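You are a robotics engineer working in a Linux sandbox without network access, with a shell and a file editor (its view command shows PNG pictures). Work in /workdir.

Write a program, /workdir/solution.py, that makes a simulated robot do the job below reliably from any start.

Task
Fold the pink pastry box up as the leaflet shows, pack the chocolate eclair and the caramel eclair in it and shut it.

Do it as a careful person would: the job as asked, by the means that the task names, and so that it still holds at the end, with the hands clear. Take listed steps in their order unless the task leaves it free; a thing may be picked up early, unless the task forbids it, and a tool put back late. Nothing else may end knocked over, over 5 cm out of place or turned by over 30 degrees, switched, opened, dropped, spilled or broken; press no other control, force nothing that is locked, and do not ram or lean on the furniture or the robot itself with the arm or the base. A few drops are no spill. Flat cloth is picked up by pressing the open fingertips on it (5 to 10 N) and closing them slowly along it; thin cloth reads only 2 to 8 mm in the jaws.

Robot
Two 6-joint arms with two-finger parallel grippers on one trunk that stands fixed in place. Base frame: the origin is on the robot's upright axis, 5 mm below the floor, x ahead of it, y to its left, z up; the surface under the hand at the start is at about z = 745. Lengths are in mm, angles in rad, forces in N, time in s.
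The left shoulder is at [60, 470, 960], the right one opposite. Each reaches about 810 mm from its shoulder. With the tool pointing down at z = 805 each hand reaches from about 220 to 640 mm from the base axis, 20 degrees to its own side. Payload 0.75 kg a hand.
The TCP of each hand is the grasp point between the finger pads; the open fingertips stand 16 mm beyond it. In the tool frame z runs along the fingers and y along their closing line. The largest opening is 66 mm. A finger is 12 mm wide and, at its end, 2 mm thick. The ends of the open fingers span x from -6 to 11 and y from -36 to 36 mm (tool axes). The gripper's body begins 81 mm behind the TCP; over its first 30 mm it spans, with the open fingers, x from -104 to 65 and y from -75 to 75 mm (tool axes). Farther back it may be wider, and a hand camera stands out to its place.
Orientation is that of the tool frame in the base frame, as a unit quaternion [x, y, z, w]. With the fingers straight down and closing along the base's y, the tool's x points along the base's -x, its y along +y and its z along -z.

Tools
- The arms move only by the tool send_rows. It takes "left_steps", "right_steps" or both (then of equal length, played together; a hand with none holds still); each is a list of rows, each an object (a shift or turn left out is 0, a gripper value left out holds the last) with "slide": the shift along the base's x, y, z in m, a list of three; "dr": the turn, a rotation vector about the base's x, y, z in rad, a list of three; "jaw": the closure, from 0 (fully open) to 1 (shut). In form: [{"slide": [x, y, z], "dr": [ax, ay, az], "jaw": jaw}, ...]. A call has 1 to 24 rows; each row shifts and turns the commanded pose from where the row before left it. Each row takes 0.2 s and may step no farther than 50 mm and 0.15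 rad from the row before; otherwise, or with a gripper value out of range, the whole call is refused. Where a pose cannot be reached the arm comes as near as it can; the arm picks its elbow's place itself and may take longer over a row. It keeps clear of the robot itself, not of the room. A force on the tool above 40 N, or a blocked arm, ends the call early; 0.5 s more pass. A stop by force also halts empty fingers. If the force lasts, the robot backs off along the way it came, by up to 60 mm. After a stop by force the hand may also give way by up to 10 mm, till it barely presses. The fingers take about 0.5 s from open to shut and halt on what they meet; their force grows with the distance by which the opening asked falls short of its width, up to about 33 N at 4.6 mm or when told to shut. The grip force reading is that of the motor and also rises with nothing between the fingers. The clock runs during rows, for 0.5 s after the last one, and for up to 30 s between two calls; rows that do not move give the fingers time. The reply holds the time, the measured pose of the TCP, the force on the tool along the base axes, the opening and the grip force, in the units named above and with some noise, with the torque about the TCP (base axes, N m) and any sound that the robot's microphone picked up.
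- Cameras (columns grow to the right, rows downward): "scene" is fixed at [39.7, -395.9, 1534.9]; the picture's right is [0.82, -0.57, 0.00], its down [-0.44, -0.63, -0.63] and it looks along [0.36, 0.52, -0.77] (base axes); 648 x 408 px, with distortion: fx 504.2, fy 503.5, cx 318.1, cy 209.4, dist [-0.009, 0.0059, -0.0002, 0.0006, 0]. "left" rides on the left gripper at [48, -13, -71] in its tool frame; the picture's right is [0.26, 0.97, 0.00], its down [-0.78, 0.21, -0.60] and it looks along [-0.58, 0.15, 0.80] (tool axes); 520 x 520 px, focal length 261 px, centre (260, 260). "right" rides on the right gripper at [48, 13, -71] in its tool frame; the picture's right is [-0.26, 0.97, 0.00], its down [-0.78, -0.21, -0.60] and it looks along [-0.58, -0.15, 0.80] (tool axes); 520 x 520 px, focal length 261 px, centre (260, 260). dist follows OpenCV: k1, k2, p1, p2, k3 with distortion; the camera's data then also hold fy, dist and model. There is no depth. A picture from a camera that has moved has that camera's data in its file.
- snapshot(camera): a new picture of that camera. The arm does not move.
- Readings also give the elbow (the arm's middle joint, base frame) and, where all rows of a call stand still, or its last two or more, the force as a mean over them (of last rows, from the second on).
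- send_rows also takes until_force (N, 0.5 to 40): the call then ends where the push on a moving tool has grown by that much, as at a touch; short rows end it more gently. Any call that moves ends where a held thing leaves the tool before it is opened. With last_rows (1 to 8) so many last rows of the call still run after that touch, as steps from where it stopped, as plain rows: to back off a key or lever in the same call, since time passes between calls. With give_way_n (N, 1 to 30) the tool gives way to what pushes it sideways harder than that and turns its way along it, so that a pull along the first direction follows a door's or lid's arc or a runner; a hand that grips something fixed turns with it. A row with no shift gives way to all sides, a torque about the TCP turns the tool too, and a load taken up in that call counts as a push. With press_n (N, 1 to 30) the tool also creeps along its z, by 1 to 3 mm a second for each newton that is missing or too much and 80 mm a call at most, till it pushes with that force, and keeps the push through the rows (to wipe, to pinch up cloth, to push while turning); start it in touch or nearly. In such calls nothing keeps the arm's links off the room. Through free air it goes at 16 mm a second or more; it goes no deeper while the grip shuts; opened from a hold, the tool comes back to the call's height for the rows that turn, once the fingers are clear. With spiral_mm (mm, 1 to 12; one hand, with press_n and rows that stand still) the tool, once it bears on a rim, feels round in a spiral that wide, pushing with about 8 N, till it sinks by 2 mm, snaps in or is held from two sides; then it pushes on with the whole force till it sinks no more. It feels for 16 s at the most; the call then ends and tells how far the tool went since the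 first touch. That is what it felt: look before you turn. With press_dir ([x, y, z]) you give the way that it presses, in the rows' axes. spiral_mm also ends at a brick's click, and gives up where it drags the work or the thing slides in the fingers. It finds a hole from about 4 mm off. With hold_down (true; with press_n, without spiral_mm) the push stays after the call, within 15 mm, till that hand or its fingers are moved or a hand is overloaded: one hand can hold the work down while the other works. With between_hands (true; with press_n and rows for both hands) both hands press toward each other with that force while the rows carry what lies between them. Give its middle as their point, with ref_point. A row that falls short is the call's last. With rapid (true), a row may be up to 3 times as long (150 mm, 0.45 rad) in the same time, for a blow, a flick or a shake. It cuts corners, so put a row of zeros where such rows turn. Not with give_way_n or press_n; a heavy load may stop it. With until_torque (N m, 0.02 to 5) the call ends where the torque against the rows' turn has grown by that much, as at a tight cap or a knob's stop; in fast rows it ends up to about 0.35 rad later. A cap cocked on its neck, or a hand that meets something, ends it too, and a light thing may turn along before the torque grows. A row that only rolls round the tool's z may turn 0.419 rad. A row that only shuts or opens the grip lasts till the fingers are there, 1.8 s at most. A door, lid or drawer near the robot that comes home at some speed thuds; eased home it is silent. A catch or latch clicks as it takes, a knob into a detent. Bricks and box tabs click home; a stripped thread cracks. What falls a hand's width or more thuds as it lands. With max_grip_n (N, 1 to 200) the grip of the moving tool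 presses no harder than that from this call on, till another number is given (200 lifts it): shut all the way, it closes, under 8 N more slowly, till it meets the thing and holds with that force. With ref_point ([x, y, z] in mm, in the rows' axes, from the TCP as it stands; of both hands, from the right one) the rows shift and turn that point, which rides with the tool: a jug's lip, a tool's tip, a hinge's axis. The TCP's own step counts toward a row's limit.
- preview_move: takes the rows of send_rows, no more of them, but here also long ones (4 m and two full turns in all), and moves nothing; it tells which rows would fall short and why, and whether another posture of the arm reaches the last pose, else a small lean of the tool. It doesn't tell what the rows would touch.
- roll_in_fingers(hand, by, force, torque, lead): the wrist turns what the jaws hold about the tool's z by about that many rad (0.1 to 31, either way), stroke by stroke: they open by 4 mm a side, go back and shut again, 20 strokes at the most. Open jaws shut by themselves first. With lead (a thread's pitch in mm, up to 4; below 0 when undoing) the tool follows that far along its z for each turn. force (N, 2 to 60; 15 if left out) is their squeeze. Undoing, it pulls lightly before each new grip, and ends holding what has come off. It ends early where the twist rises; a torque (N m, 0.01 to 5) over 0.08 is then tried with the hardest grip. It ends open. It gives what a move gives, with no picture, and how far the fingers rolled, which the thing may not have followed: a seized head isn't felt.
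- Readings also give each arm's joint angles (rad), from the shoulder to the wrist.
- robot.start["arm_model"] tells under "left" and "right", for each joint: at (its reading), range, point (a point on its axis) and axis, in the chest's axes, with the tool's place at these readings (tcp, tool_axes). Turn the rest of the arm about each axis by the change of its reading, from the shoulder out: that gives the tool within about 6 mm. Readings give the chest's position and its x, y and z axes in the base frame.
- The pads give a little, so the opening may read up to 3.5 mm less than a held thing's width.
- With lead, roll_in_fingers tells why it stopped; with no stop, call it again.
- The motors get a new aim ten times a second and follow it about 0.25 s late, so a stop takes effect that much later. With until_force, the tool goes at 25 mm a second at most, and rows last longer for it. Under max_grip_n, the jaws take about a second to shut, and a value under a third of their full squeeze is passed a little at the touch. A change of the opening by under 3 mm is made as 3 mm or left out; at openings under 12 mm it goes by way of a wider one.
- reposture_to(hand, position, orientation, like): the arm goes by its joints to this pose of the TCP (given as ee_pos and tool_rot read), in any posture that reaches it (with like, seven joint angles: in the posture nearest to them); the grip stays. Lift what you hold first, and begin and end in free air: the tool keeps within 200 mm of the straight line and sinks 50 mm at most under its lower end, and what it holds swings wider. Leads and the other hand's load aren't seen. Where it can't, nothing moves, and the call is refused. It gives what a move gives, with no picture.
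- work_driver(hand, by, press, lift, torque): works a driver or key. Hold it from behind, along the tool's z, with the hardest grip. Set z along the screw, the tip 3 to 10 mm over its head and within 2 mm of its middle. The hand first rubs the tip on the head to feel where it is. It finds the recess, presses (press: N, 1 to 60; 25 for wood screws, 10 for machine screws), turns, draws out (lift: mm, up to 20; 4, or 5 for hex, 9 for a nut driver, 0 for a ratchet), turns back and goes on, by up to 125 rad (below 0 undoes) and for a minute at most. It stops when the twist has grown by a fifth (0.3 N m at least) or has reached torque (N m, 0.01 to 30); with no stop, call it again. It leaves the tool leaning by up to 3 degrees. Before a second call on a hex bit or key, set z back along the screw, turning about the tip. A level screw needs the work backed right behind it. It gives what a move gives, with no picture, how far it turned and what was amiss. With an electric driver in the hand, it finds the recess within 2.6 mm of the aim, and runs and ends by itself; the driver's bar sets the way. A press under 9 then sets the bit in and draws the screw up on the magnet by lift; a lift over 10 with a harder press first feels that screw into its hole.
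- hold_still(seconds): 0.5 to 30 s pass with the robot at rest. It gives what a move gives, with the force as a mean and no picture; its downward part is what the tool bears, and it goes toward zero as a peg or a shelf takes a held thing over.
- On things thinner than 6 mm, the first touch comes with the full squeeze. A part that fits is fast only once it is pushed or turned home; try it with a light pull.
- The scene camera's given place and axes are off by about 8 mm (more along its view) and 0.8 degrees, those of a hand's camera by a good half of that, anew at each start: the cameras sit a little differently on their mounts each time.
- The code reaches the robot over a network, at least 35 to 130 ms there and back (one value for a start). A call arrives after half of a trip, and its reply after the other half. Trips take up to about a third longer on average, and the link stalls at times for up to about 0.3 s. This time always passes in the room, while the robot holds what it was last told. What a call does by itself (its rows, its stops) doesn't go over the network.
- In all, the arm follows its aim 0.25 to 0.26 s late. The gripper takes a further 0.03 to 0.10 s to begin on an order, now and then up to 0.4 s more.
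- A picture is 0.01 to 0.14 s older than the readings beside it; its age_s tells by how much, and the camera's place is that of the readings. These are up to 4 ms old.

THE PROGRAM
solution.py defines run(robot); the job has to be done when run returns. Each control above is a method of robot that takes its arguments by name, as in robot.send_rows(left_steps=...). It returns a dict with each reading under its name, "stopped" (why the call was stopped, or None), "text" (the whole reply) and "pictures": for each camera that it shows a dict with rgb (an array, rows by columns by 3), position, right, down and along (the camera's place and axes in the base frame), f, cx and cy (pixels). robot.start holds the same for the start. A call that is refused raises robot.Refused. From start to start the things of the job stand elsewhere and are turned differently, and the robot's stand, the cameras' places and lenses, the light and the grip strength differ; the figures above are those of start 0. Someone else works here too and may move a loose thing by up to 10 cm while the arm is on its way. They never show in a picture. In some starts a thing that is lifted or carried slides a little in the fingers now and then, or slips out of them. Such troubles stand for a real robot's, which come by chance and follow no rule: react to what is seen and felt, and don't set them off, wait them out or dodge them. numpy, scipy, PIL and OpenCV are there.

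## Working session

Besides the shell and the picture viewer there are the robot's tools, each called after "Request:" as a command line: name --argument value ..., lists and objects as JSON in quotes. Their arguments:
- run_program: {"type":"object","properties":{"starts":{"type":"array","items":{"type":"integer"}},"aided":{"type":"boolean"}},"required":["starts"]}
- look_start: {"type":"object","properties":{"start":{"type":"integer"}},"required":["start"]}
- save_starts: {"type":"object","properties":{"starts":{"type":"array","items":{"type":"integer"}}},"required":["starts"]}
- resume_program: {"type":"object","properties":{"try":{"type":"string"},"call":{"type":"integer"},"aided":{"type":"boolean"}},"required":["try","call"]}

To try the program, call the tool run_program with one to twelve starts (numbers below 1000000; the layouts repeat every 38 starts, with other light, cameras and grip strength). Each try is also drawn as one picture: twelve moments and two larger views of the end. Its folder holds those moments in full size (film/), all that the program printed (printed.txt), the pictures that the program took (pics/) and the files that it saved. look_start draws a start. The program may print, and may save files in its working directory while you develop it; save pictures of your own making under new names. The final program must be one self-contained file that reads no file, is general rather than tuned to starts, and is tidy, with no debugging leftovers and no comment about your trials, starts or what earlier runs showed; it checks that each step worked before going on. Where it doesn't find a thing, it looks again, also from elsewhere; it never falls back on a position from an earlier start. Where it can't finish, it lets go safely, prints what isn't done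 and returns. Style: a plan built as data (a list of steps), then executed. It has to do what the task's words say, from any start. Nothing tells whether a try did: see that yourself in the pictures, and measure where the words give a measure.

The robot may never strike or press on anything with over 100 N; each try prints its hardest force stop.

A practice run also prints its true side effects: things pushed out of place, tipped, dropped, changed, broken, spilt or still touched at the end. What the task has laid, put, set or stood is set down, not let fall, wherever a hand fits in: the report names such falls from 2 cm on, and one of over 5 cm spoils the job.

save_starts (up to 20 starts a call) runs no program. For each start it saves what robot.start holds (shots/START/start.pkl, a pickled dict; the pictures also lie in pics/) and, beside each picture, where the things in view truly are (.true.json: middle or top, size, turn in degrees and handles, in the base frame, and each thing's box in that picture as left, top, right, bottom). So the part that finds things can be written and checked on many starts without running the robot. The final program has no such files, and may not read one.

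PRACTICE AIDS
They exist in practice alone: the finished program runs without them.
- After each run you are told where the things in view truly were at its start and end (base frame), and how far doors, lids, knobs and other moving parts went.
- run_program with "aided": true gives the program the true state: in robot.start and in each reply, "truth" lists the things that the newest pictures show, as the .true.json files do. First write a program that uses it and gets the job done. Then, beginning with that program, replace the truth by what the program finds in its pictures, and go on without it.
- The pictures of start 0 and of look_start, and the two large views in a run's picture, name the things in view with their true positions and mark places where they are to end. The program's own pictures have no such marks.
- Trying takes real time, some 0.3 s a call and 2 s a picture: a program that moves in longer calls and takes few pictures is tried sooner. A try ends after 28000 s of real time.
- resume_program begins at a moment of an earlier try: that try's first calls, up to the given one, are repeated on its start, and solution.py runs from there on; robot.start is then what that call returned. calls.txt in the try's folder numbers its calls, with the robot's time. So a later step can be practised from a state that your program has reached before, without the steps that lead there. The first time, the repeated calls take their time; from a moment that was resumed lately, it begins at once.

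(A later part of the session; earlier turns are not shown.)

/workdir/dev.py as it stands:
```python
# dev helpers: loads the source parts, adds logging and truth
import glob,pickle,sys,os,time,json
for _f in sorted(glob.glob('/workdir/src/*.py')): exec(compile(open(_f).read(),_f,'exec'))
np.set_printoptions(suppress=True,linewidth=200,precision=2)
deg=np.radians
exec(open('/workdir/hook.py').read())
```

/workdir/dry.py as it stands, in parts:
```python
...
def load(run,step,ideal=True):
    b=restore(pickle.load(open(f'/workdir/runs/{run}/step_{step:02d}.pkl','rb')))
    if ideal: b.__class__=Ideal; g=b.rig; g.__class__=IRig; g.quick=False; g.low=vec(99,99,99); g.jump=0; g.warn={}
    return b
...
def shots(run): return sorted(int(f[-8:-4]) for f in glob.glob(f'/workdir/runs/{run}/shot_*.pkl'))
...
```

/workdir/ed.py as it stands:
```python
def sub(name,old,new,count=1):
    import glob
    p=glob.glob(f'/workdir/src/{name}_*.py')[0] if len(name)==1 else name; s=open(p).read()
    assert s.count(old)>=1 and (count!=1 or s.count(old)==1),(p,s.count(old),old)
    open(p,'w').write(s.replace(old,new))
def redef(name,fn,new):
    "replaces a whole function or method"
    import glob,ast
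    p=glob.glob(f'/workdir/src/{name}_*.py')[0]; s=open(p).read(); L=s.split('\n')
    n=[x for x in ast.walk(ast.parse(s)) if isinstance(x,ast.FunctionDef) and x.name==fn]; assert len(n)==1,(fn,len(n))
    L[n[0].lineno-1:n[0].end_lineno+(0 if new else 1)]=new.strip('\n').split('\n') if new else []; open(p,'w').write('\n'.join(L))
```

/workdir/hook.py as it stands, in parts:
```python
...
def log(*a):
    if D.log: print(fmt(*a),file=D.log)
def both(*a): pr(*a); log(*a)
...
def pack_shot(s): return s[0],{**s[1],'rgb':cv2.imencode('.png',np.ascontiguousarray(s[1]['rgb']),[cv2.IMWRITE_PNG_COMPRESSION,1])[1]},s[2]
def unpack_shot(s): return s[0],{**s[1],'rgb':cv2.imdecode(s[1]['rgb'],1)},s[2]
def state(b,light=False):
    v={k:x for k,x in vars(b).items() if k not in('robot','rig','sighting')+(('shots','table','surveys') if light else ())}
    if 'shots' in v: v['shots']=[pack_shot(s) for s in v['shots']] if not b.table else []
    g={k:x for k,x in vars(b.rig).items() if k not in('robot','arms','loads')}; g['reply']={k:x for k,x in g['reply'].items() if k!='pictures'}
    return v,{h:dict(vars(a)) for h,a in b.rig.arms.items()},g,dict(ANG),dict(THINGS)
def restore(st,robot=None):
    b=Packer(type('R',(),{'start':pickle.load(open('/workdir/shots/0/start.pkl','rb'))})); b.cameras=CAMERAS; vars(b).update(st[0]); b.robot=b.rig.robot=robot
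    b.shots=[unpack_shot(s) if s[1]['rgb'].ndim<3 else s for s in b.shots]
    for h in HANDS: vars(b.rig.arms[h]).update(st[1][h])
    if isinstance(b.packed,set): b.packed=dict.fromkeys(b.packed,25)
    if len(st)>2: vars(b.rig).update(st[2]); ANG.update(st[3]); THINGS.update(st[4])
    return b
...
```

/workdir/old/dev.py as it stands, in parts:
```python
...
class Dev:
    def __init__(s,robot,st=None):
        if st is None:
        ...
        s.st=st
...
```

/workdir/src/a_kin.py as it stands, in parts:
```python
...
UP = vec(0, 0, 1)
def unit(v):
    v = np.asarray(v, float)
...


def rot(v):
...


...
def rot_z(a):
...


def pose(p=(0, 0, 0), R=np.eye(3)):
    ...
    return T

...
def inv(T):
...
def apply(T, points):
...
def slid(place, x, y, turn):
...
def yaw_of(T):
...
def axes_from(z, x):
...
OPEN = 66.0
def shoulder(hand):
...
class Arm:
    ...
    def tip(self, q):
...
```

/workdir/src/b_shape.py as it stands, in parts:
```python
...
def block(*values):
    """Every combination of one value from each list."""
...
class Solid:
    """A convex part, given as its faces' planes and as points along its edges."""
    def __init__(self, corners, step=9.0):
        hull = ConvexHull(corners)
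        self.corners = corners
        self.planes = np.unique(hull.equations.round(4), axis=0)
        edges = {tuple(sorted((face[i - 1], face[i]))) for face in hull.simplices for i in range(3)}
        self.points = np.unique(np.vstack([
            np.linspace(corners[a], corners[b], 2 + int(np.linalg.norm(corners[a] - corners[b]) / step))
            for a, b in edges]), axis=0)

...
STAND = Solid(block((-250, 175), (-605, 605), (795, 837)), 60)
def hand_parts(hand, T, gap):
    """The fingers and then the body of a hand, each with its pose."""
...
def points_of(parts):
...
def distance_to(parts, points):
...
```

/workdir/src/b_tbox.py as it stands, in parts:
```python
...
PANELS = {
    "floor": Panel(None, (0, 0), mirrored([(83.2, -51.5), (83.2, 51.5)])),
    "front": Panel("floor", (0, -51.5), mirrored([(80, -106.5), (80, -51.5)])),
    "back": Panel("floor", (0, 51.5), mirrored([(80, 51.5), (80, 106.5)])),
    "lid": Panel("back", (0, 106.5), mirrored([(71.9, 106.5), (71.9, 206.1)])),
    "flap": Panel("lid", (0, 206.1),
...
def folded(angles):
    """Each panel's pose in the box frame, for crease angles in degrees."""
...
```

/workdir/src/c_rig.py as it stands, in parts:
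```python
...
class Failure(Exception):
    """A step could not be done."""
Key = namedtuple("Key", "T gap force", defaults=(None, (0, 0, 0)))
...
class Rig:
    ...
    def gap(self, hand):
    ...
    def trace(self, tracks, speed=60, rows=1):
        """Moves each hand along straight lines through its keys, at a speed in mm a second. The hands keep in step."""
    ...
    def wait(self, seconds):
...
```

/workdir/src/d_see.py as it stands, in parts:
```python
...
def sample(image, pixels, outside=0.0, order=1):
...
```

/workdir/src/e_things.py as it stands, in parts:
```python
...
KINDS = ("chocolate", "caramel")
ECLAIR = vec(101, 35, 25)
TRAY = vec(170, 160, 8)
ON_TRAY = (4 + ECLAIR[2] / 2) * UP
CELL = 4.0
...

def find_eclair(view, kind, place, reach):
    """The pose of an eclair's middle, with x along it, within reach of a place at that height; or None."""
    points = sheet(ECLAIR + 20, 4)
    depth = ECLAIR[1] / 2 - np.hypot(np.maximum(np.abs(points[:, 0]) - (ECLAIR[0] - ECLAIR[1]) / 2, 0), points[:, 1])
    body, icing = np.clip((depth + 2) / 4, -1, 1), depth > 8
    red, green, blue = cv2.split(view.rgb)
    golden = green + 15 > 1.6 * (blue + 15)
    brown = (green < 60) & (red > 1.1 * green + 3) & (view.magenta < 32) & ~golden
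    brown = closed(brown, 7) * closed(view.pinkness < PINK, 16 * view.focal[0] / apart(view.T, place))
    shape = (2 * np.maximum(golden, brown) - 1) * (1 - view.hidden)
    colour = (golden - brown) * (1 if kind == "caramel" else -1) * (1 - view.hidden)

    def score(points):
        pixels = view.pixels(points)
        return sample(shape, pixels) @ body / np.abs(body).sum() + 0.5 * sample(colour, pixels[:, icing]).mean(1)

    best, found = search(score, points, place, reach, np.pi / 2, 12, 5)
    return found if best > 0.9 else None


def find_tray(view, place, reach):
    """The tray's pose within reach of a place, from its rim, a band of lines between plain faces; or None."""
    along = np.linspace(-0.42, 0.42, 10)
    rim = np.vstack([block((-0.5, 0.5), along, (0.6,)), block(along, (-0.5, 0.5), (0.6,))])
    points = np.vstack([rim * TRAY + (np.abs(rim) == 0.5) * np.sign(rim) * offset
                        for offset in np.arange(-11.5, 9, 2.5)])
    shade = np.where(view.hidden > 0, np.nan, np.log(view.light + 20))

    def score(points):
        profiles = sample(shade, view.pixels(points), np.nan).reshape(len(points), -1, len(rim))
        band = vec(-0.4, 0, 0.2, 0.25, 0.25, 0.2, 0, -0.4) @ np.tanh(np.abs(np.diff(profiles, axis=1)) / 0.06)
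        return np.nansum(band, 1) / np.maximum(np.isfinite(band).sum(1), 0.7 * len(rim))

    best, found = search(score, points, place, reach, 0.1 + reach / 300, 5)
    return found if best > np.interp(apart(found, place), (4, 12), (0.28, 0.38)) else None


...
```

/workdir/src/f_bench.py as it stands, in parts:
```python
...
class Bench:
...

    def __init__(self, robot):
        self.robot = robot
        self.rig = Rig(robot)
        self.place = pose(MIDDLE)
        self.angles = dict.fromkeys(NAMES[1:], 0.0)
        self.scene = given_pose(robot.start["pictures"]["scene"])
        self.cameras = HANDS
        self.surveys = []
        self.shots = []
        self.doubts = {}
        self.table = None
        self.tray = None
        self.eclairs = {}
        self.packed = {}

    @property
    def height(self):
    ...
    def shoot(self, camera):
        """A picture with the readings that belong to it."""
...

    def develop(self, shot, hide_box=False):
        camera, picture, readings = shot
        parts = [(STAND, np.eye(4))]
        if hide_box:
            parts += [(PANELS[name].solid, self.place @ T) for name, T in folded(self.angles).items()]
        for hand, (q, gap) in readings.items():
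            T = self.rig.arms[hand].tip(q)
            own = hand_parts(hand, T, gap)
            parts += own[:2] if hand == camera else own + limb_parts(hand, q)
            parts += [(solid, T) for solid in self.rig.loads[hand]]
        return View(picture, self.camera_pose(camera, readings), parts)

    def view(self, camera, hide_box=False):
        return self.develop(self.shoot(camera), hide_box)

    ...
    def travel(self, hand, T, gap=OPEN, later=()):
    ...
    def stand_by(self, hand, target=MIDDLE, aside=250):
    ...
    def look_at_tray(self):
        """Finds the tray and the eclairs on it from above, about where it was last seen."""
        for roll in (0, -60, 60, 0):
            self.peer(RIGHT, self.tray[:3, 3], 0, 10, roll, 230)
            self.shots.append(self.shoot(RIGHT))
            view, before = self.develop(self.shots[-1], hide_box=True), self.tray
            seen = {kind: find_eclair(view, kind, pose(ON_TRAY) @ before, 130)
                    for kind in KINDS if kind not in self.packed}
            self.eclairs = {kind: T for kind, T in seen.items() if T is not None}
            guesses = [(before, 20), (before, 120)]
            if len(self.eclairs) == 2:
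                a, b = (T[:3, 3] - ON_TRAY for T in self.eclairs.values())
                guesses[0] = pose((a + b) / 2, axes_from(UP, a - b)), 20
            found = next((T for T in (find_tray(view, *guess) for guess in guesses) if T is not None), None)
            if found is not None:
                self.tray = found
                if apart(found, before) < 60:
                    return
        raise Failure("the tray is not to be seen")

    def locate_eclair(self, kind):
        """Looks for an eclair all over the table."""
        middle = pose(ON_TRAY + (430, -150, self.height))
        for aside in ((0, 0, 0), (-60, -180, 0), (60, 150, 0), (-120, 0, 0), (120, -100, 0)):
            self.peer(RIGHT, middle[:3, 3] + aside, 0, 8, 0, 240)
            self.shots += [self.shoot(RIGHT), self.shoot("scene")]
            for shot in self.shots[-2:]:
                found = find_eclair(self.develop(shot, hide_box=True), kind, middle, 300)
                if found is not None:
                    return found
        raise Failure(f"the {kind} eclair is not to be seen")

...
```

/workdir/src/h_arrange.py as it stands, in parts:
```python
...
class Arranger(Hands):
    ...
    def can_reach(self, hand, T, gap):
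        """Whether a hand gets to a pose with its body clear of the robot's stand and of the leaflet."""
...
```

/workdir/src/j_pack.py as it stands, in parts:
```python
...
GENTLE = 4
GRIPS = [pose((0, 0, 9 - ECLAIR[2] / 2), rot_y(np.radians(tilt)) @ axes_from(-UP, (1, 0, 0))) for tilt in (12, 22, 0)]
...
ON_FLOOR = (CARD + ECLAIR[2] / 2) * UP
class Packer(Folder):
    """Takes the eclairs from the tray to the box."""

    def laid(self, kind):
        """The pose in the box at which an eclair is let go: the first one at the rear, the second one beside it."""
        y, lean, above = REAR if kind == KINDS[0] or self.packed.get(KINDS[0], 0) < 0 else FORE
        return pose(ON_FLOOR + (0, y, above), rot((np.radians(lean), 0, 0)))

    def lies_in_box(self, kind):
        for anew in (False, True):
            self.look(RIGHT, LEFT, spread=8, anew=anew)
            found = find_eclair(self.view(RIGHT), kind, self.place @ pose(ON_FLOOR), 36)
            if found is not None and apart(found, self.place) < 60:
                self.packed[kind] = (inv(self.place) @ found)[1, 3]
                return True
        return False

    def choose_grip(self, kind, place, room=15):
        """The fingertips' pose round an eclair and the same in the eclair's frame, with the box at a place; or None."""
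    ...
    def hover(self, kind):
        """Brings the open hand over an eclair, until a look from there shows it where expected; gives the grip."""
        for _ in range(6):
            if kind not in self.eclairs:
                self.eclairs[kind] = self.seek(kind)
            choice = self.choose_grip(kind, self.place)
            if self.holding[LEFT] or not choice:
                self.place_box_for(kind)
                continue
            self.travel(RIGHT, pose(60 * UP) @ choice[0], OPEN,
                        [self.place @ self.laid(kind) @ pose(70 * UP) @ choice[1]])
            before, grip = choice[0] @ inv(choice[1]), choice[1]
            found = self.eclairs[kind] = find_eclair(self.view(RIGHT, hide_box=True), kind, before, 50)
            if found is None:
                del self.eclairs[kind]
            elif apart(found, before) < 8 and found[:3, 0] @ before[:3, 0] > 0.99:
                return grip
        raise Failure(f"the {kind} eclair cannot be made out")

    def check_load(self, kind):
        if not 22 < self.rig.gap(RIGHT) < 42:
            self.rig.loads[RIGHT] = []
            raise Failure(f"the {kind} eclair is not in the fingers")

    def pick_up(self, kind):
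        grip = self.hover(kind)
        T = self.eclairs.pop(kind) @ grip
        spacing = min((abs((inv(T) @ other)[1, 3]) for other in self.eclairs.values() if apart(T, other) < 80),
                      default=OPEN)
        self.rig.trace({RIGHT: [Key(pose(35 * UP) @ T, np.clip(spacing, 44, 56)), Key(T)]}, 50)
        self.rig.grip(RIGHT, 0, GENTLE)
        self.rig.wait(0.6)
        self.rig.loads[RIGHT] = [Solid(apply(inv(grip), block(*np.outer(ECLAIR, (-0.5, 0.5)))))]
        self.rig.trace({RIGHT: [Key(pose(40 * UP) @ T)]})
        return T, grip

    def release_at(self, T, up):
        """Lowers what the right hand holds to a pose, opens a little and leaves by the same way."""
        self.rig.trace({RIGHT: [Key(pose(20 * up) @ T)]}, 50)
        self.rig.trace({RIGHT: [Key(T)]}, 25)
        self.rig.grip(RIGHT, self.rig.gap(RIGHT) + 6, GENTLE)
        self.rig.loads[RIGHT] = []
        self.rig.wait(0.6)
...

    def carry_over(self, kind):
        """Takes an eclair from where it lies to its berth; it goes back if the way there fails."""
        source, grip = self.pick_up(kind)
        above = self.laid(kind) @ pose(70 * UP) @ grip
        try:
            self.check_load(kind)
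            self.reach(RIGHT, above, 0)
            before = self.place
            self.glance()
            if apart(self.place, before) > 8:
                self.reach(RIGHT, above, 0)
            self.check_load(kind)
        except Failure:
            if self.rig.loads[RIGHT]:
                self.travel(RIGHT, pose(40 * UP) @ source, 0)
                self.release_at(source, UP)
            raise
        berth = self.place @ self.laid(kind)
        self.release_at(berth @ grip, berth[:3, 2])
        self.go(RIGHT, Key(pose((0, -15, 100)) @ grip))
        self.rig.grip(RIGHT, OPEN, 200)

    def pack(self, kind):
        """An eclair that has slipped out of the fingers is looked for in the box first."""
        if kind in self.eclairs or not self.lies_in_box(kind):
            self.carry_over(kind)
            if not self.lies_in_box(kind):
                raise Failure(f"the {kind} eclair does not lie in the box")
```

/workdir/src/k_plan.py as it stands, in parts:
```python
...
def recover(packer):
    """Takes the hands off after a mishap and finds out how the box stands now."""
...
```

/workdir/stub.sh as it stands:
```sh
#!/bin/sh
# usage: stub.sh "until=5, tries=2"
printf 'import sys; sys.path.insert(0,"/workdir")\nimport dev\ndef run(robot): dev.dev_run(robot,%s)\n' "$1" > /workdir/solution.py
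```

```bash
cd /workdir && cat > t4.py <<'E'
from ed import *
sub('b_shape.py'.join(['/workdir/src/','']),"        self.corners = corners\n","")
sub('e','''ON_TRAY = (4''','''ECLAIR_SOLID = Solid(block(*np.outer(ECLAIR, (-0.5, 0.5))))
ON_TRAY = (4''')
sub('e','''def find_eclair(view, kind, place, reach):''','''def find_eclair(view, kind, place, reach, any_side_up=False):''')
sub('e','''    colour = (golden - brown) * (1 if kind == "caramel" else -1) * (1 - view.hidden)
''','''    colour = golden - brown if kind == "caramel" else brown + golden * (0.8 if any_side_up else -1)
    colour = colour * (1 - view.hidden)
''')
sub('e','''def find_tray(view''','''def icing_side(view, T, width):
    """Where the icing's stripes are on an eclair in the hand: 0 if on top, else the sign of their side along y."""
    lanes = np.linspace(-0.5, 0.5, 15) * (width + 3)
    pixels = view.pixels(apply(T, block(range(9, 40), lanes, (0,)))).reshape(-1, len(lanes), 2)
    red = np.log(sample(view.rgb[..., 0], pixels) + 15)
    stripes = np.abs(red[:-6] - 2 * red[3:-3] + red[6:]).mean(0)
    return 0 if stripes[5:10].min() > 0.09 else np.sign(stripes @ lanes)


def rise_on(T, other):
    """How much an eclair's middle is raised if it lies across another one."""
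    along = np.linspace(-50, 50, 21)
    x, y, _ = apply(inv(other) @ T, block(along, (0,), (0,))).T
    return ECLAIR[2] * 50 / (55 + np.abs(along[(np.abs(x) < 45) & (np.abs(y) < 12)]).min(initial=np.inf))


def find_tray(view''')
sub('f','''        self.packed = {}
''','''        self.packed = {}
        self.fallen = set()
''')
sub('f','''    def develop(self, shot, hide_box=False):
        camera, picture, readings = shot
        parts = [(STAND, np.eye(4))]
        if hide_box:
            parts += [(PANELS[name].solid, self.place @ T) for name, T in folded(self.angles).items()]
''','''    def box_parts(self):
        return [(PANELS[name].solid, self.place @ T) for name, T in folded(self.angles).items()]

    def develop(self, shot, masked=()):
        camera, picture, readings = shot
        parts = [(STAND, np.eye(4)), *masked]
''')
sub('f','''    def view(self, camera, hide_box=False):
        return self.develop(self.shoot(camera), hide_box)''','''    def view(self, camera):
        return self.develop(self.shoot(camera))''')
sub('f','self.develop(self.shots[-1], hide_box=True), self.tray','self.develop(self.shots[-1], self.box_parts()), self.tray')
sub('f','''    def locate_eclair(self, kind):''','''    def spot_eclair(self, shot, kind, place, reach):
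        """Finds an eclair outside the box. A fallen one may show no icing, so then the other one is masked."""
        fallen = kind in self.fallen
        others = [T for name, T in self.eclairs.items() if fallen and name != kind]
        view = self.develop(shot, self.box_parts() + [(ECLAIR_SOLID, T) for T in others])
        found = find_eclair(view, kind, place, reach, fallen)
        if found is not None:
            found[2, 3] = self.height + ON_TRAY[2] + sum(rise_on(found, T) for T in others)
        return found

    def locate_eclair(self, kind):''')
sub('f','find_eclair(self.develop(shot, hide_box=True), kind, middle, 300)','self.spot_eclair(shot, kind, middle, 300)')
sub('j','find_eclair(self.view(RIGHT, hide_box=True), kind, before, 50)','self.spot_eclair(self.shoot(RIGHT), kind, before, 50)')
sub('j','self.place @ pose(ON_FLOOR), 36)','self.place @ pose(ON_FLOOR), 36, kind in self.fallen)')
redef('j','check_load','''
    def check_load(self, kind):
        if not 16 < self.rig.gap(RIGHT) < 42:
            self.rig.loads[RIGHT] = []
            self.fallen.add(kind)
            raise Failure(f"the {kind} eclair is not in the fingers")
''')
redef('j','pick_up','''
    def pick_up(self, kind):
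        """Where the other eclair lies close by, one finger goes down midway between the two."""
        grip = self.hover(kind)
        T = self.eclairs.pop(kind) @ grip
        beside = [y for other in self.eclairs.values()
                  for x, y, _ in apply(inv(T) @ other, block(range(-45, 46, 5), (0,), (0,))) if abs(x) < 20]
        spacing = min(beside + [OPEN], key=abs)
        if 25 < abs(spacing) < 44:
            T = T @ pose((0, (spacing - 44 * np.sign(spacing)) / 2, 0))
        self.rig.trace({RIGHT: [Key(pose(35 * UP) @ T, np.clip(abs(spacing), 44, 56)), Key(T)]}, 50)
        self.rig.grip(RIGHT, 0, GENTLE)
        self.rig.wait(0.6)
        self.rig.loads[RIGHT] = [Solid(apply(inv(grip), ECLAIR_SOLID.points))]
        self.rig.trace({RIGHT: [Key(pose(40 * UP) @ T)]})
        self.check_load(kind)
        return T, grip
''')
sub('j','''    def carry_over(self, kind):''','''    def roll_over(self, kind, grip, side):
        """Sets the held eclair on its edge on a free part of the tray, so that it rolls on; false if there is none."""
        leaning = pose((0, 10 * side, 0), rot((side * np.radians(48), 0, 0))) @ grip
        leaning[2, 3] += 5 - points_of(hand_parts(RIGHT, leaning, 32))[:, 2].min()
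        obstacles = self.obstacles(RIGHT)
        obstacles = obstacles[obstacles[:, 2] > self.height + 12]

        def room(spot):
            hand = distance_to(hand_parts(RIGHT, spot @ leaning, 40), obstacles).min()
            return min(3 * hand, distance_to([(ECLAIR_SOLID, spot @ pose(ON_TRAY))], obstacles).min())

        spots = [slid(slid(self.tray, 0, 0, np.radians(turn)), 0, y, 0)
                 for turn, y in block(range(0, 360, 30), (-36, 0, 36))]
        for spot in sorted((spot for spot in spots if room(spot) > 9), key=room, reverse=True):
            T, self.eclairs[kind] = spot @ leaning, spot @ pose(ON_TRAY)
            way = [pose(40 * UP) @ T, T, T @ pose(-70 * UP)]
            if all(self.can_reach(RIGHT, P, OPEN) for P in way) and self.choose_grip(kind, self.place):
                landing = self.eclairs.pop(kind)
                self.travel(RIGHT, way[0], 0, way[1:])
                self.check_load(kind)
                self.release_at(T, -T[:3, 2])
                self.rig.grip(RIGHT, OPEN, 200)
                self.eclairs[kind] = landing
                return True
        self.eclairs.pop(kind, None)
        return False

    def pick_up_upright(self, kind):
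        """A fallen eclair is rolled on, always the same way round, until its icing is on top."""
        source, grip = self.pick_up(kind)
        axis = None
        for _ in range(6 * (kind in self.fallen)):
            held = self.rig.tip(RIGHT) @ inv(grip)
            side = icing_side(self.view(RIGHT), held, self.rig.gap(RIGHT))
            if side and axis is not None:
                side = np.sign(axis @ held[:3, 0])
            if not side or not self.roll_over(kind, grip, side):
                break
            axis = side * self.eclairs[kind][:3, 0]
            source, grip = self.pick_up(kind)
        return source, grip

    def carry_over(self, kind):''')
sub('j','''        source, grip = self.pick_up(kind)
        above = self.laid(kind) @ pose(70 * UP) @ grip
        try:
            self.check_load(kind)
''','''        source, grip = self.pick_up_upright(kind)
        above = self.laid(kind) @ pose(70 * UP) @ grip
        try:
''')
E
python t4.py; sed -n 72,75p src/a_kin.py; grep -n "def release" -A16 src/*.py | head -40; grep -n "corners" *.py | head
cat > t3.py <<'E'
from dev import *
for f in sorted(glob.glob(f'runs/{sys.argv[1]}/ec_*.pkl')):
    s,st,kind,tag,tr,off=pickle.load(open(f,'rb'))
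    b=restore(st); s=unpack_shot(s); b.fallen={kind}
    if tag=='held':
        T=b.rig.tip(RIGHT); E=pose(T[:3,3]+(0,0,3.5),axes_from(UP,T[:3,0]))
        print(f[-8:-4],kind[:4],tr[kind]['tilt'],'side',icing_side(b.develop(s),E,b.rig.gap(RIGHT)))
    else:
        import dev
        sc=[]; _s=search
        def s2(*a): r=_s(*a); sc.append(r[0]); return r
        dev.search=s2
        T=b.eclairs[kind]; F=b.spot_eclair(s,kind,*((T,50) if tag=='hover' else (pose(ON_TRAY+(430,-150,b.height)),300))); dev.search=_s
        print(f[-8:-4],kind[:4],tr[kind]['tilt'],tag,round(sc[0],2),F is not None and ((inv(T)@F)[:3,3].round(),round((np.degrees(yaw_of(inv(T)@F))+90)%180-90)))
E
python t3.py 073_start139 | head -28
```

```text
def apart(A, B):
    return np.linalg.norm(A[:3, 3] - B[:3, 3])


src/g_hands.py:177:    def release(self):
src/g_hands.py-178-        """Lets go of everything and backs both hands off."""
src/g_hands.py-179-        for hand in sorted(HANDS, key=lambda hand: bool(self.holding[hand])):
src/g_hands.py-180-            if not self.holding[hand]:
src/g_hands.py-181-                self.shift(hand, gap=min(self.rig.gap(hand) + 20, OPEN) if self.rig.gap(hand) > 1 else None)
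src/g_hands.py-182-                self.shift(hand, 25 * UP - 45 * self.here(hand)[:3, 2], speed=50)
src/g_hands.py-183-            self.let_go(hand)
src/g_hands.py-184-            self.rig.grip(hand, self.rig.opening[hand], 200)
src/g_hands.py-185-
src/g_hands.py-186-    def withdraw(self):
src/g_hands.py-187-        """Takes both hands out of the box's way."""
src/g_hands.py-188-        for hand in HANDS:
src/g_hands.py-189-            self.stand_by(hand)
src/g_hands.py-190-
src/g_hands.py-191-    def find_box_again(self):
src/g_hands.py-192-        """Finds out where the box is and how its creases stand, also when it has gone a long way."""
src/g_hands.py-193-        if not self.glance(8):
--
src/j_pack.py:104:    def release_at(self, T, up):
src/j_pack.py-105-        """Lowers what the right hand holds to a pose, opens a little and leaves by the same way."""
src/j_pack.py-106-        self.rig.trace({RIGHT: [Key(pose(20 * up) @ T)]}, 50)
src/j_pack.py-107-        self.rig.trace({RIGHT: [Key(T)]}, 25)
src/j_pack.py-108-        self.rig.grip(RIGHT, self.rig.gap(RIGHT) + 6, GENTLE)
src/j_pack.py-109-        self.rig.loads[RIGHT] = []
src/j_pack.py-110-        self.rig.wait(0.6)
src/j_pack.py-111-        self.rig.trace({RIGHT: [Key(pose(70 * up) @ T)]}, 50)
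src/j_pack.py-112-
src/j_pack.py-113-    def roll_over(self, kind, grip, side):
src/j_pack.py-114-        """Sets the held eclair on its edge on a free part of the tray, so that it rolls on; false if there is none."""
src/j_pack.py-115-        leaning = pose((0, 10 * side, 0), rot((side * np.radians(48), 0, 0))) @ grip
src/j_pack.py-116-        leaning[2, 3] += 5 - points_of(hand_parts(RIGHT, leaning, 32))[:, 2].min()
src/j_pack.py-117-        obstacles = self.obstacles(RIGHT)
src/j_pack.py-118-        obstacles = obstacles[obstacles[:, 2] > self.height + 12]
src/j_pack.py-119-
src/j_pack.py-120-        def room(spot):
solution.py:255:    def __init__(self, corners, step=9.0):
solution.py:256:        hull = ConvexHull(corners)
solution.py:257:        self.corners = corners
solution.py:261:            np.linspace(corners[a], corners[b], 2 + int(np.linalg.norm(corners[a] - corners[b]) / step))
t4.py:2:sub('b_shape.py'.join(['/workdir/src/','']),"        self.corners = corners\n","")
0367 choc 0 far 1.04 (array([ 7., -4.,  0.]), 0)
0368 choc 0 scene 1.34 (array([-1., -2.,  0.]), 1)
0370 choc 0 hover 1.19 (array([-2., -0.,  0.]), -1)
0375 choc 1 side 0
0387 choc 113 far 0.97 (array([11.,  1.,  0.]), -6)
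0388 choc 113 scene 1.34 (array([4., 2., 0.]), 2)
0390 choc 113 hover 1.16 (array([-7.,  3.,  0.]), -3)
0395 choc 104 side 1.0
0407 choc 113 far 0.83 False
0408 choc 113 scene 1.17 (array([0., 4., 0.]), 4)
0410 choc 113 hover 1.17 (array([-8.,  3.,  0.]), 1)
0415 choc 104 side 1.0
0427 choc 159 far 0.85 False
0428 choc 159 scene 1.17 (array([-0.,  4.,  0.]), 2)
0430 choc 159 hover 1.28 (array([-5.,  3.,  0.]), -1)
0435 choc 159 side -1.0
0447 choc 159 far 0.8 False
0448 choc 159 scene 1.11 (array([-5.,  6.,  0.]), 5)
0450 choc 159 hover 1.28 (array([-5.,  2.,  0.]), -1)
0455 cara 0 far 1.37 (array([ 3., -1.,  0.]), -2)
0456 cara 0 scene 1.31 (array([-3., -1.,  0.]), 1)
0458 cara 0 hover 1.24 (array([-3.,  0.,  0.]), -1)
0463 cara 0 side 0
0475 cara 0 far 1.36 (array([ 0., -1.,  0.]), -2)
0476 cara 0 scene 1.26 (array([-2., -2.,  0.]), -1)
0478 cara 0 hover 1.25 (array([0., 0., 0.]), 0)
0483 cara 0 side 0
0495 cara 0 far 1.43 (array([ 3., -1.,  0.]), -1)
```

```bash
cd /workdir && cat > t4.py <<'E'
from ed import *
sub('j','''    def laid(self, kind):''','''    def __init__(self, robot):
        super().__init__(robot)
        self.picked_at = None

    def laid(self, kind):''')
sub('j','''        self.rig.loads[RIGHT] = [Solid(apply(inv(grip), ECLAIR_SOLID.points))]
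''','''        self.picked_at, self.rig.loads[RIGHT] = T, [Solid(apply(inv(grip), ECLAIR_SOLID.points))]
''')
sub('j','''        self.check_load(kind)
        return T, grip''','''        self.check_load(kind)
        return grip''')
sub('j','''        source, grip = self.pick_up(kind)
        axis = None
''','''        grip, axis = self.pick_up(kind), None
''')
sub('j','''            source, grip = self.pick_up(kind)
        return source, grip''','''            grip = self.pick_up(kind)
        return grip''')
sub('j','''        source, grip = self.pick_up_upright(kind)
        above = self.laid(kind) @ pose(70 * UP) @ grip
        try:
''','''        try:
            grip = self.pick_up_upright(kind)
            above = self.laid(kind) @ pose(70 * UP) @ grip
''')
sub('j','''@ source, 0)
                self.release_at(source, UP)''','''@ self.picked_at, 0)
                self.release_at(self.picked_at, UP)''')
sub('j','''            if not self.lies_in_box(kind):
                raise''','''            if not self.lies_in_box(kind):
                self.fallen.add(kind)
                raise''')
E
python t4.py; python - <<'E'
from dev import *
print(len(ECLAIR_SOLID.points),[(len(Solid(apply(inv(g),ECLAIR_SOLID.points)).points),len(Solid(apply(inv(g),ECLAIR_SOLID.points)).planes)) for g in GRIPS])
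E
cat > exp2.py <<'E'
def tell(kind,tag):
    t=THINGS[kind+' eclair']; both(tag,kind,t['centre'],t['yaw'],'tilt',t['tilt'],t['foot_top_z'],'gap',b.rig.gap(RIGHT),'#',D.calls)
_pu=Packer.pick_up; _hv=Packer.hover; _ro=Packer.roll_over
def hv(s,kind):
    g=_hv(s,kind); tell(kind,f'   hover est {s.eclairs[kind][:3,3].round()} {np.degrees(yaw_of(s.eclairs[kind])):.0f}'); return g
def pu(s,kind):
    g=_pu(s,kind); sh=s.shoot(RIGHT); tell(kind,'   held')
    pickle.dump((pack_shot(sh),state(s,True),kind,'held',{k:dict(THINGS[k+' eclair']) for k in KINDS},g),open(f'ec_{D.calls:04d}.pkl','wb')); return g
def ro(s,kind,grip,side):
    r=_ro(s,kind,grip,side); both('   rolled',side,r); return r
Packer.pick_up,Packer.hover,Packer.roll_over=pu,hv,ro
def exp2(b,drops):
    def get(kind):
        for k in range(3):
            try: return b.pick_up_upright(kind)
            except Failure as e: both('FAIL',e,[f'{f.name}:{f.lineno}' for f in traceback.extract_tb(e.__traceback__)][1:]); recover(b); b.rig.loads[RIGHT]=[]
        raise Failure('lost')
    for kind in KINDS:
        for toward,along,turn,lean,up in drops[kind]:
            g=get(kind)
            E=HOME[kind]; o=HOME[[k for k in KINDS if k!=kind][0]]; d=unit((o[:3,3]-E[:3,3])*(1,1,0))
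            if E[:3,0]@(E[:3,3]-shoulder(RIGHT))>0: E=slid(E,0,0,np.pi)
            for tn in (turn,-turn,turn/2):
                T=pose(E[:3,3]+d*toward+E[:3,0]*along+up*UP,rot_z(deg(tn))@E[:3,:3]@rot((deg(lean),0,0)))@g
                if b.can_reach(RIGHT,T,OPEN): break
            both('DROP',kind,toward,along,tn,lean,up)
            try: b.travel(RIGHT,T,0)
            except Failure as e: both(e)
            b.rig.grip(RIGHT,OPEN,200); b.rig.wait(1); b.rig.loads[RIGHT]=[]; b.fallen.add(kind); b.stand_by(RIGHT); b.shoot('scene')
            for k in KINDS: tell(k,'  lies')
        for k in range(3):
            try: b.pack(kind); tell(kind,'PACKED'); break
            except Failure as e: both('FAIL',e); recover(b)
HOME=dict(b.eclairs)
try: exp2(b,DROPS)
except Failure as e: both('END',e)
E
cat > exp2.sh <<'E'
./stub.sh "until=14,pre=\"exec(open('/workdir/exp2.py').read(),{**globals(),'b':b,'DROPS':dict(chocolate=[$1],caramel=[$2])})\""
E
sh exp2.sh "(25,0,70,0,60),(0,0,0,80,50),(42,0,0,0,45),(60,0,60,0,50)" "(0,0,0,80,50),(20,0,20,-85,55)"
```

```text
124 [(124, 6), (124, 6), (124, 6)]
```

Request:
resume_program --try "071_start139" --call 349 --aided true

```text
start 139: the program ran to its end; ended at 853 s after 138 calls; force stops 0; side effects: none; picture: runs/074_start139/film.png
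truly, at the start (base frame, mm): pink pastry box middle [376.0, 84.0, 748.0], turned -96.0 degrees; chocolate eclair middle [536.0, -244.0, 763.0], turned -114.0 degrees; pink pastry box inside top [380.0, 84.0, 750.0], turned -96.0 degrees; caramel eclair middle [465.0, -216.0, 763.0], turned -110.0 degrees; pink pastry box right inner wall middle [357.0, -86.0, 748.0], turned to -0.0 degrees (shut 90.0, open 0.0); pink pastry box right wall top middle [360.0, -57.0, 748.0], turned to -0.0 degrees (shut 90.0, open 0.0); white eclair tray middle [500.0, -230.0, 751.0], turned 158.0 degrees; pink pastry box right outer wall middle [364.0, -26.0, 748.0], turned to -0.0 degrees (shut 90.0, open 0.0); pink pastry box right back ear middle [442.0, -26.0, 748.0], turned to 0.0 degrees (shut 90.0, open 0.0); pink pastry box front wall middle [297.0, 93.0, 748.0], turned to 0.0 degrees (shut 90.0, open 0.0); pink pastry box right front ear middle [288.0, -9.0, 748.0], turned to -0.0 degrees (shut 90.0, open 0.0); pink pastry box right lid wing middle [522.0, -24.0, 748.0], turned to 0.0 degrees (shut 90.0, open 0.0); pink pastry box left front ear middle [309.0, 194.0, 748.0], turned to -0.0 degrees (shut 90.0, open 0.0); pink pastry box left outer wall middle [388.0, 195.0, 748.0], turned to -0.0 degrees (shut 90.0, open 0.0); pink pastry box back wall middle [454.0, 76.0, 748.0], turned to -0.0 degrees (shut 90.0, open 0.0); pink pastry box left wall top middle [391.0, 225.0, 748.0], turned to -0.0 degrees (shut 90.0, open 0.0)
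truly, at the end (base frame, mm): pink pastry box middle [396.0, 92.0, 748.0], turned -88.0 degrees; chocolate eclair middle [423.0, 83.0, 761.0], turned 88.0 degrees; pink pastry box inside top [400.0, 92.0, 750.0], turned -88.0 degrees; caramel eclair middle [508.0, -229.0, 763.0], turned -106.0 degrees; pink pastry box left lid wing middle [464.0, 186.0, 850.0], turned to 2.8 degrees (shut 90.0, open 0.0); pink pastry box left wall top middle [394.0, 172.0, 803.0], turned to 89.4 degrees (shut 90.0, open 0.0); pink pastry box left outer wall middle [394.0, 175.0, 776.0], turned to 89.5 degrees (shut 90.0, open 0.0); pink pastry box left inner wall middle [394.0, 168.0, 776.0], turned to 89.9 degrees (shut 90.0, open 0.0); pink pastry box tuck flap middle [494.0, 94.0, 918.0], turned to -0.1 degrees (shut 90.0, open 0.0); pink pastry box lid middle [467.0, 94.0, 850.0], turned to -20.7 degrees (shut 90.0, open 0.0); pink pastry box right lid wing middle [469.0, 2.0, 850.0], turned to 1.2 degrees (shut 90.0, open 0.0); pink pastry box right wall top middle [399.0, 12.0, 803.0], turned to 90.3 degrees (shut 90.0, open 0.0); pink pastry box front wall middle [345.0, 91.0, 775.0], turned to 90.1 degrees (shut 90.0, open 0.0); white eclair tray middle [501.0, -230.0, 751.0], turned 158.0 degrees; pink pastry box right outer wall middle [399.0, 8.0, 776.0], turned to 89.5 degrees (shut 90.0, open 0.0); pink pastry box right inner wall middle [398.0, 16.0, 776.0], turned to 88.9 degrees (shut 90.0, open 0.0)
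truly, parts that move: pink pastry box right inner wall turns from 90 (shut) to 0 (open) degrees: -0 at the start, -0 to 88.9 on the way, 88.9 at the end; pink pastry box right wall top turns from 90 (shut) to 0 (open) degrees: -0 at the start, -0 to 90.3 on the way, 90.3 at the end; pink pastry box right outer wall turns from 90 (shut) to 0 (open) degrees: -0 at the start, -0 to 89.5 on the way, 89.5 at the end; pink pastry box right back ear turns from 90 (shut) to 0 (open) degrees: 0 at the start, 0 to 89.4 on the way, 89.4 at the end; pink pastry box front wall turns from 90 (shut) to 0 (open) degrees: 0 at the start, 0 to 90.1 on the way, 90.1 at the end; pink pastry box right front ear turns from 90 (shut) to 0 (open) degrees: -0 at the start, -0 to 89.4 on the way, 89.4 at the end; pink pastry box right lid wing turns from 90 (shut) to 0 (open) degrees: 0 at the start, 0 to 1.3 on the way, 1.2 at the end; pink pastry box left front ear turns from 90 (shut) to 0 (open) degrees: -0 at the start, -0 to 89.4 on the way, 89.4 at the end
```

```bash
cd /workdir && cat old/src_070/*.py > solution.py; cat runs/074_start139/out.txt | cut -c1-200
```

```text
resumed (np.float64(0.5000000000000284), '/workdir/runs/071_start139/step_15.json')
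look#356 pick_up_upright:146 pick_up:93 hover:73 place_box_for:55 bring:175 look:206 0s sh0.77 n359 moved[-0 -1]-0 err[3 3]-1
hover est [538 -242 761] -114 chocolate [536.0, -244.0, 763.0] -114.0 tilt 0 [751.0, 776.0] gap 65.7 # 358
held chocolate [535.0, -245.0, 804.0] -114.0 tilt 0 [791.0, 817.0] gap 30.4 # 363
DROP chocolate 25 0 70 0 60
lies chocolate [530.0, -243.0, 763.0] -64.0 tilt 0 [751.0, 776.0] gap 66.0 # 368
lies caramel [457.0, -213.0, 763.0] -104.0 tilt 0 [751.0, 776.0] gap 66.0 # 368
hover est [530 -249 761] 114 chocolate [530.0, -243.0, 763.0] -64.0 tilt 0 [751.0, 776.0] gap 66.0 # 373
held chocolate [532.0, -242.0, 805.0] -65.0 tilt 0 [792.0, 818.0] gap 29.4 # 378
DROP chocolate 0 0 0 80 50
lies chocolate [556.0, -261.0, 763.0] 72.0 tilt 0 [751.0, 776.0] gap 66.0 # 385
lies caramel [459.0, -201.0, 763.0] -99.0 tilt 0 [751.0, 776.0] gap 66.0 # 385
hover est [558 -262 761] -110 chocolate [556.0, -261.0, 763.0] 72.0 tilt 0 [751.0, 776.0] gap 66.0 # 392
held chocolate [556.0, -263.0, 803.0] 71.0 tilt 0 [790.0, 816.0] gap 30.4 # 397
DROP chocolate 42 0 0 0 45
lies chocolate [496.0, -235.0, 763.0] 66.0 tilt 0 [751.0, 776.0] gap 66.0 # 403
lies caramel [460.0, -201.0, 763.0] -99.0 tilt 0 [751.0, 776.0] gap 66.0 # 403
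hover est [495 -237 761] -118 chocolate [496.0, -235.0, 763.0] 66.0 tilt 0 [751.0, 776.0] gap 66.0 # 408
held chocolate [500.0, -239.0, 804.0] 66.0 tilt 0 [791.0, 816.0] gap 30.4 # 413
DROP chocolate 60 0 60 0 50
lies chocolate [537.0, -209.0, 762.0] 99.0 tilt 168 [744.0, 780.0] gap 66.0 # 419
lies caramel [459.0, -201.0, 763.0] -99.0 tilt 0 [751.0, 776.0] gap 66.0 # 419
look#422 pack:181 lies_in_box:27 look:200 0s sh0.80 n388 moved[0 0]0 err[3 4]-1
look#427 pack:181 lies_in_box:27 look:206 0s sh0.78 n367 moved[-0 -0]0 err[3 3]-1
hover est [534 -206 761] -81 chocolate [537.0, -209.0, 762.0] 99.0 tilt 168 [744.0, 780.0] gap 66.0 # 433
held chocolate [538.0, -209.0, 802.0] 98.0 tilt 167 [783.0, 820.0] gap 29.4 # 438
rolled -1.0 False
look#443 pack:182 carry_over:165 0s sh0.75 n219 moved[1 -0]0 err[4 3]-0
look#453 pack:183 lies_in_box:27 look:200 1s sh0.74 n234 moved[-1 3]0 err[2 4]-1
PACKED chocolate [423.0, 83.0, 761.0] 88.0 tilt 168 [743.0, 779.0] gap 66.0 # 454
hover est [459 -203 761] -100 caramel [459.0, -201.0, 763.0] -99.0 tilt 0 [751.0, 776.0] gap 66.0 # 458
held caramel [460.0, -202.0, 802.0] -101.0 tilt 0 [789.0, 815.0] gap 29.8 # 463
DROP caramel 0 0 0 80 50
lies chocolate [423.0, 83.0, 761.0] 88.0 tilt 168 [743.0, 779.0] gap 65.7 # 468
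lies caramel [509.0, -229.0, 763.0] -96.0 tilt 0 [751.0, 776.0] gap 65.7 # 468
hover est [508 -231 761] -96 caramel [509.0, -229.0, 763.0] -96.0 tilt 0 [751.0, 776.0] gap 65.7 # 473
held caramel [508.0, -229.0, 805.0] -97.0 tilt 0 [792.0, 818.0] gap 30.4 # 478
DROP caramel 20 0 10.0 -85 55
the right hand cannot reach [479 -227 815]
lies chocolate [423.0, 83.0, 761.0] 88.0 tilt 168 [743.0, 779.0] gap 66.0 # 483
lies caramel [508.0, -229.0, 763.0] -106.0 tilt 0 [751.0, 776.0] gap 66.0 # 483
look#486 pack:181 lies_in_box:27 look:200 0s sh0.76 n366 moved[0 0]0 err[3 4]-1
PACKED caramel [508.0, -229.0, 763.0] -106.0 tilt 0 [751.0, 776.0] gap 66.0 # 487
== 15 pack the chocolate eclair call 487 t852 at [400 90]-89
```

```bash
cd /workdir && cat > t1.py <<'E'
from dev import *
s,st,kind,tag,tr,grip=pickle.load(open('runs/074_start139/ec_0438.pkl','rb'))
b=restore(pickle.load(open('runs/071_start139/step_15.pkl','rb'))); vars(b).update(st[0]); self=b
print(b.tray.round(2),b.eclairs)
for side in (-1,1):
    leaning = pose((0, 10 * side, 0), rot((side * np.radians(48), 0, 0))) @ grip
    leaning[2, 3] += 5 - points_of(hand_parts(RIGHT, leaning, 32))[:, 2].min()
    obstacles = self.obstacles(RIGHT)
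    obstacles = obstacles[obstacles[:, 2] > self.height + 12]
    for turn,y in block(range(0, 360, 30), (-36, 0, 36)):
        spot=slid(slid(self.tray, 0, 0, np.radians(turn)), 0, y, 0)
        hand = distance_to(hand_parts(RIGHT, spot @ leaning, 40), obstacles).min()
        e=distance_to([(ECLAIR_SOLID, spot @ pose(ON_TRAY))], obstacles).min()
        T, self.eclairs[kind] = spot @ leaning, spot @ pose(ON_TRAY)
        way = [pose(40 * UP) @ T, T, T @ pose(-70 * UP)]
        if e>-5: print(side,turn,y,round(hand),round(e),[int(self.can_reach(RIGHT, P, OPEN)) for P in way],bool(self.choose_grip(kind, self.place)),(T[:3,2]).round(1))
E
python t1.py
```

```text
[[   0.93    0.38    0.    500.31]
 [  -0.38    0.93    0.   -233.94]
 [   0.      0.      1.    744.18]
 [   0.      0.      0.      1.  ]] {'caramel': array([[   0.35,   -0.94,    0.  ,  463.69],
       [   0.94,    0.35,    0.  , -221.06],
       [   0.  ,    0.  ,    1.  ,  760.68],
       [   0.  ,    0.  ,    0.  ,    1.  ]])}
-1 0.0 -36.0 29 0 [0, 0, 0] True [-0.6 -0.5 -0.6]
-1 0.0 0.0 16 0 [0, 0, 0] True [-0.6 -0.5 -0.6]
-1 0.0 36.0 8 0 [0, 0, 0] True [-0.6 -0.5 -0.6]
-1 30.0 -36.0 3 0 [0, 0, 0] True [-0.3 -0.7 -0.6]
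-1 30.0 0.0 -5 0 [0, 0, 0] True [-0.3 -0.7 -0.6]
-1 30.0 36.0 6 0 [0, 0, 0] True [-0.3 -0.7 -0.6]
-1 60.0 -36.0 -8 2 [1, 1, 0] True [ 0.1 -0.8 -0.6]
-1 60.0 0.0 -9 0 [1, 0, 0] True [ 0.1 -0.8 -0.6]
-1 60.0 36.0 -5 0 [0, 0, 0] True [ 0.1 -0.8 -0.6]
-1 90.0 -36.0 -9 16 [1, 1, 1] True [ 0.5 -0.6 -0.6]
-1 90.0 0.0 -8 2 [1, 1, 1] True [ 0.5 -0.6 -0.6]
-1 90.0 36.0 -8 0 [1, 1, 1] True [ 0.5 -0.6 -0.6]
-1 120.0 -36.0 -10 0 [1, 1, 1] True [ 0.7 -0.3 -0.6]
-1 120.0 0.0 -9 0 [1, 1, 1] True [ 0.7 -0.3 -0.6]
-1 120.0 36.0 -8 0 [1, 1, 1] True [ 0.7 -0.3 -0.6]
-1 150.0 -36.0 -7 0 [1, 1, 1] True [ 0.8  0.1 -0.6]
-1 150.0 0.0 -10 0 [1, 1, 1] True [ 0.8  0.1 -0.6]
-1 150.0 36.0 -10 0 [1, 1, 1] True [ 0.8  0.1 -0.6]
-1 180.0 -36.0 10 0 [1, 1, 1] True [ 0.6  0.5 -0.6]
-1 180.0 0.0 -9 0 [1, 1, 1] True [ 0.6  0.5 -0.6]
-1 180.0 36.0 -8 0 [1, 1, 1] True [ 0.6  0.5 -0.6]
-1 210.0 -36.0 16 0 [1, 1, 1] True [ 0.3  0.7 -0.6]
-1 210.0 0.0 1 0 [1, 1, 1] True [ 0.3  0.7 -0.6]
-1 210.0 36.0 -10 0 [1, 1, 1] True [ 0.3  0.7 -0.6]
-1 240.0 -36.0 10 2 [1, 1, 1] True [-0.1  0.8 -0.6]
-1 240.0 0.0 5 0 [1, 1, 1] True [-0.1  0.8 -0.6]
-1 240.0 36.0 4 0 [1, 1, 1] True [-0.1  0.8 -0.6]
-1 270.0 -36.0 7 16 [1, 1, 0] True [-0.5  0.6 -0.6]
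-1 270.0 0.0 6 2 [1, 1, 0] True [-0.5  0.6 -0.6]
-1 270.0 36.0 6 0 [1, 0, 0] True [-0.5  0.6 -0.6]
-1 300.0 -36.0 12 0 [0, 0, 0] True [-0.7  0.3 -0.6]
-1 300.0 0.0 3 0 [0, 0, 0] True [-0.7  0.3 -0.6]
-1 300.0 36.0 4 0 [0, 0, 0] True [-0.7  0.3 -0.6]
-1 330.0 -36.0 15 0 [0, 0, 0] True [-0.8 -0.1 -0.6]
-1 330.0 0.0 7 0 [0, 0, 0] True [-0.8 -0.1 -0.6]
-1 330.0 36.0 5 0 [0, 0, 0] True [-0.8 -0.1 -0.6]
1 0.0 -36.0 4 0 [1, 1, 1] True [-0.1  0.8 -0.6]
1 0.0 0.0 5 0 [1, 1, 1] True [-0.1  0.8 -0.6]
1 0.0 36.0 -5 0 [1, 1, 1] True [-0.1  0.8 -0.6]
1 30.0 -36.0 10 0 [1, 1, 1] True [-0.5  0.6 -0.6]
1 30.0 0.0 4 0 [1, 1, 0] True [-0.5  0.6 -0.6]
1 30.0 36.0 -9 0 [1, 0, 0] True [-0.5  0.6 -0.6]
1 60.0 -36.0 12 0 [0, 0, 0] True [-0.7  0.3 -0.6]
1 60.0 0.0 3 0 [0, 0, 0] True [-0.7  0.3 -0.6]
1 60.0 36.0 -8 0 [0, 0, 0] True [-0.7  0.3 -0.6]
1 90.0 -36.0 7 0 [0, 0, 0] True [-0.8 -0.1 -0.6]
1 90.0 0.0 -4 0 [0, 0, 0] True [-0.8 -0.1 -0.6]
1 90.0 36.0 -1 0 [0, 0, 0] True [-0.8 -0.1 -0.6]
1 120.0 -36.0 -10 0 [0, 0, 0] True [-0.6 -0.5 -0.6]
1 120.0 0.0 -5 0 [0, 0, 0] True [-0.6 -0.5 -0.6]
1 120.0 36.0 6 0 [0, 0, 0] True [-0.6 -0.5 -0.6]
1 150.0 -36.0 -9 0 [0, 0, 0] True [-0.3 -0.7 -0.6]
1 150.0 0.0 -5 0 [0, 0, 0] True [-0.3 -0.7 -0.6]
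1 150.0 36.0 5 0 [0, 0, 0] True [-0.3 -0.7 -0.6]
1 180.0 -36.0 -10 0 [1, 1, 0] True [ 0.1 -0.8 -0.6]
1 180.0 0.0 -10 0 [0, 0, 0] True [ 0.1 -0.8 -0.6]
1 180.0 36.0 -5 0 [0, 0, 0] True [ 0.1 -0.8 -0.6]
1 210.0 -36.0 -10 0 [1, 1, 1] True [ 0.5 -0.6 -0.6]
1 210.0 0.0 -10 0 [1, 1, 1] True [ 0.5 -0.6 -0.6]
1 210.0 36.0 -9 0 [1, 1, 1] True [ 0.5 -0.6 -0.6]
1 240.0 -36.0 -9 0 [1, 1, 1] True [ 0.7 -0.3 -0.6]
1 240.0 0.0 -9 0 [1, 1, 1] True [ 0.7 -0.3 -0.6]
1 240.0 36.0 -9 0 [1, 1, 1] True [ 0.7 -0.3 -0.6]
1 270.0 -36.0 -9 0 [1, 1, 1] True [ 0.8  0.1 -0.6]
1 270.0 0.0 -8 0 [1, 1, 1] True [ 0.8  0.1 -0.6]
1 270.0 36.0 -8 0 [1, 1, 1] True [ 0.8  0.1 -0.6]
1 300.0 -36.0 -3 0 [1, 1, 1] True [ 0.6  0.5 -0.6]
1 300.0 0.0 -9 0 [1, 1, 1] True [ 0.6  0.5 -0.6]
1 300.0 36.0 -10 0 [1, 1, 1] True [ 0.6  0.5 -0.6]
1 330.0 -36.0 6 0 [1, 1, 1] True [ 0.3  0.7 -0.6]
1 330.0 0.0 -7 0 [1, 1, 1] True [ 0.3  0.7 -0.6]
1 330.0 36.0 -9 0 [1, 1, 1] True [ 0.3  0.7 -0.6]
```

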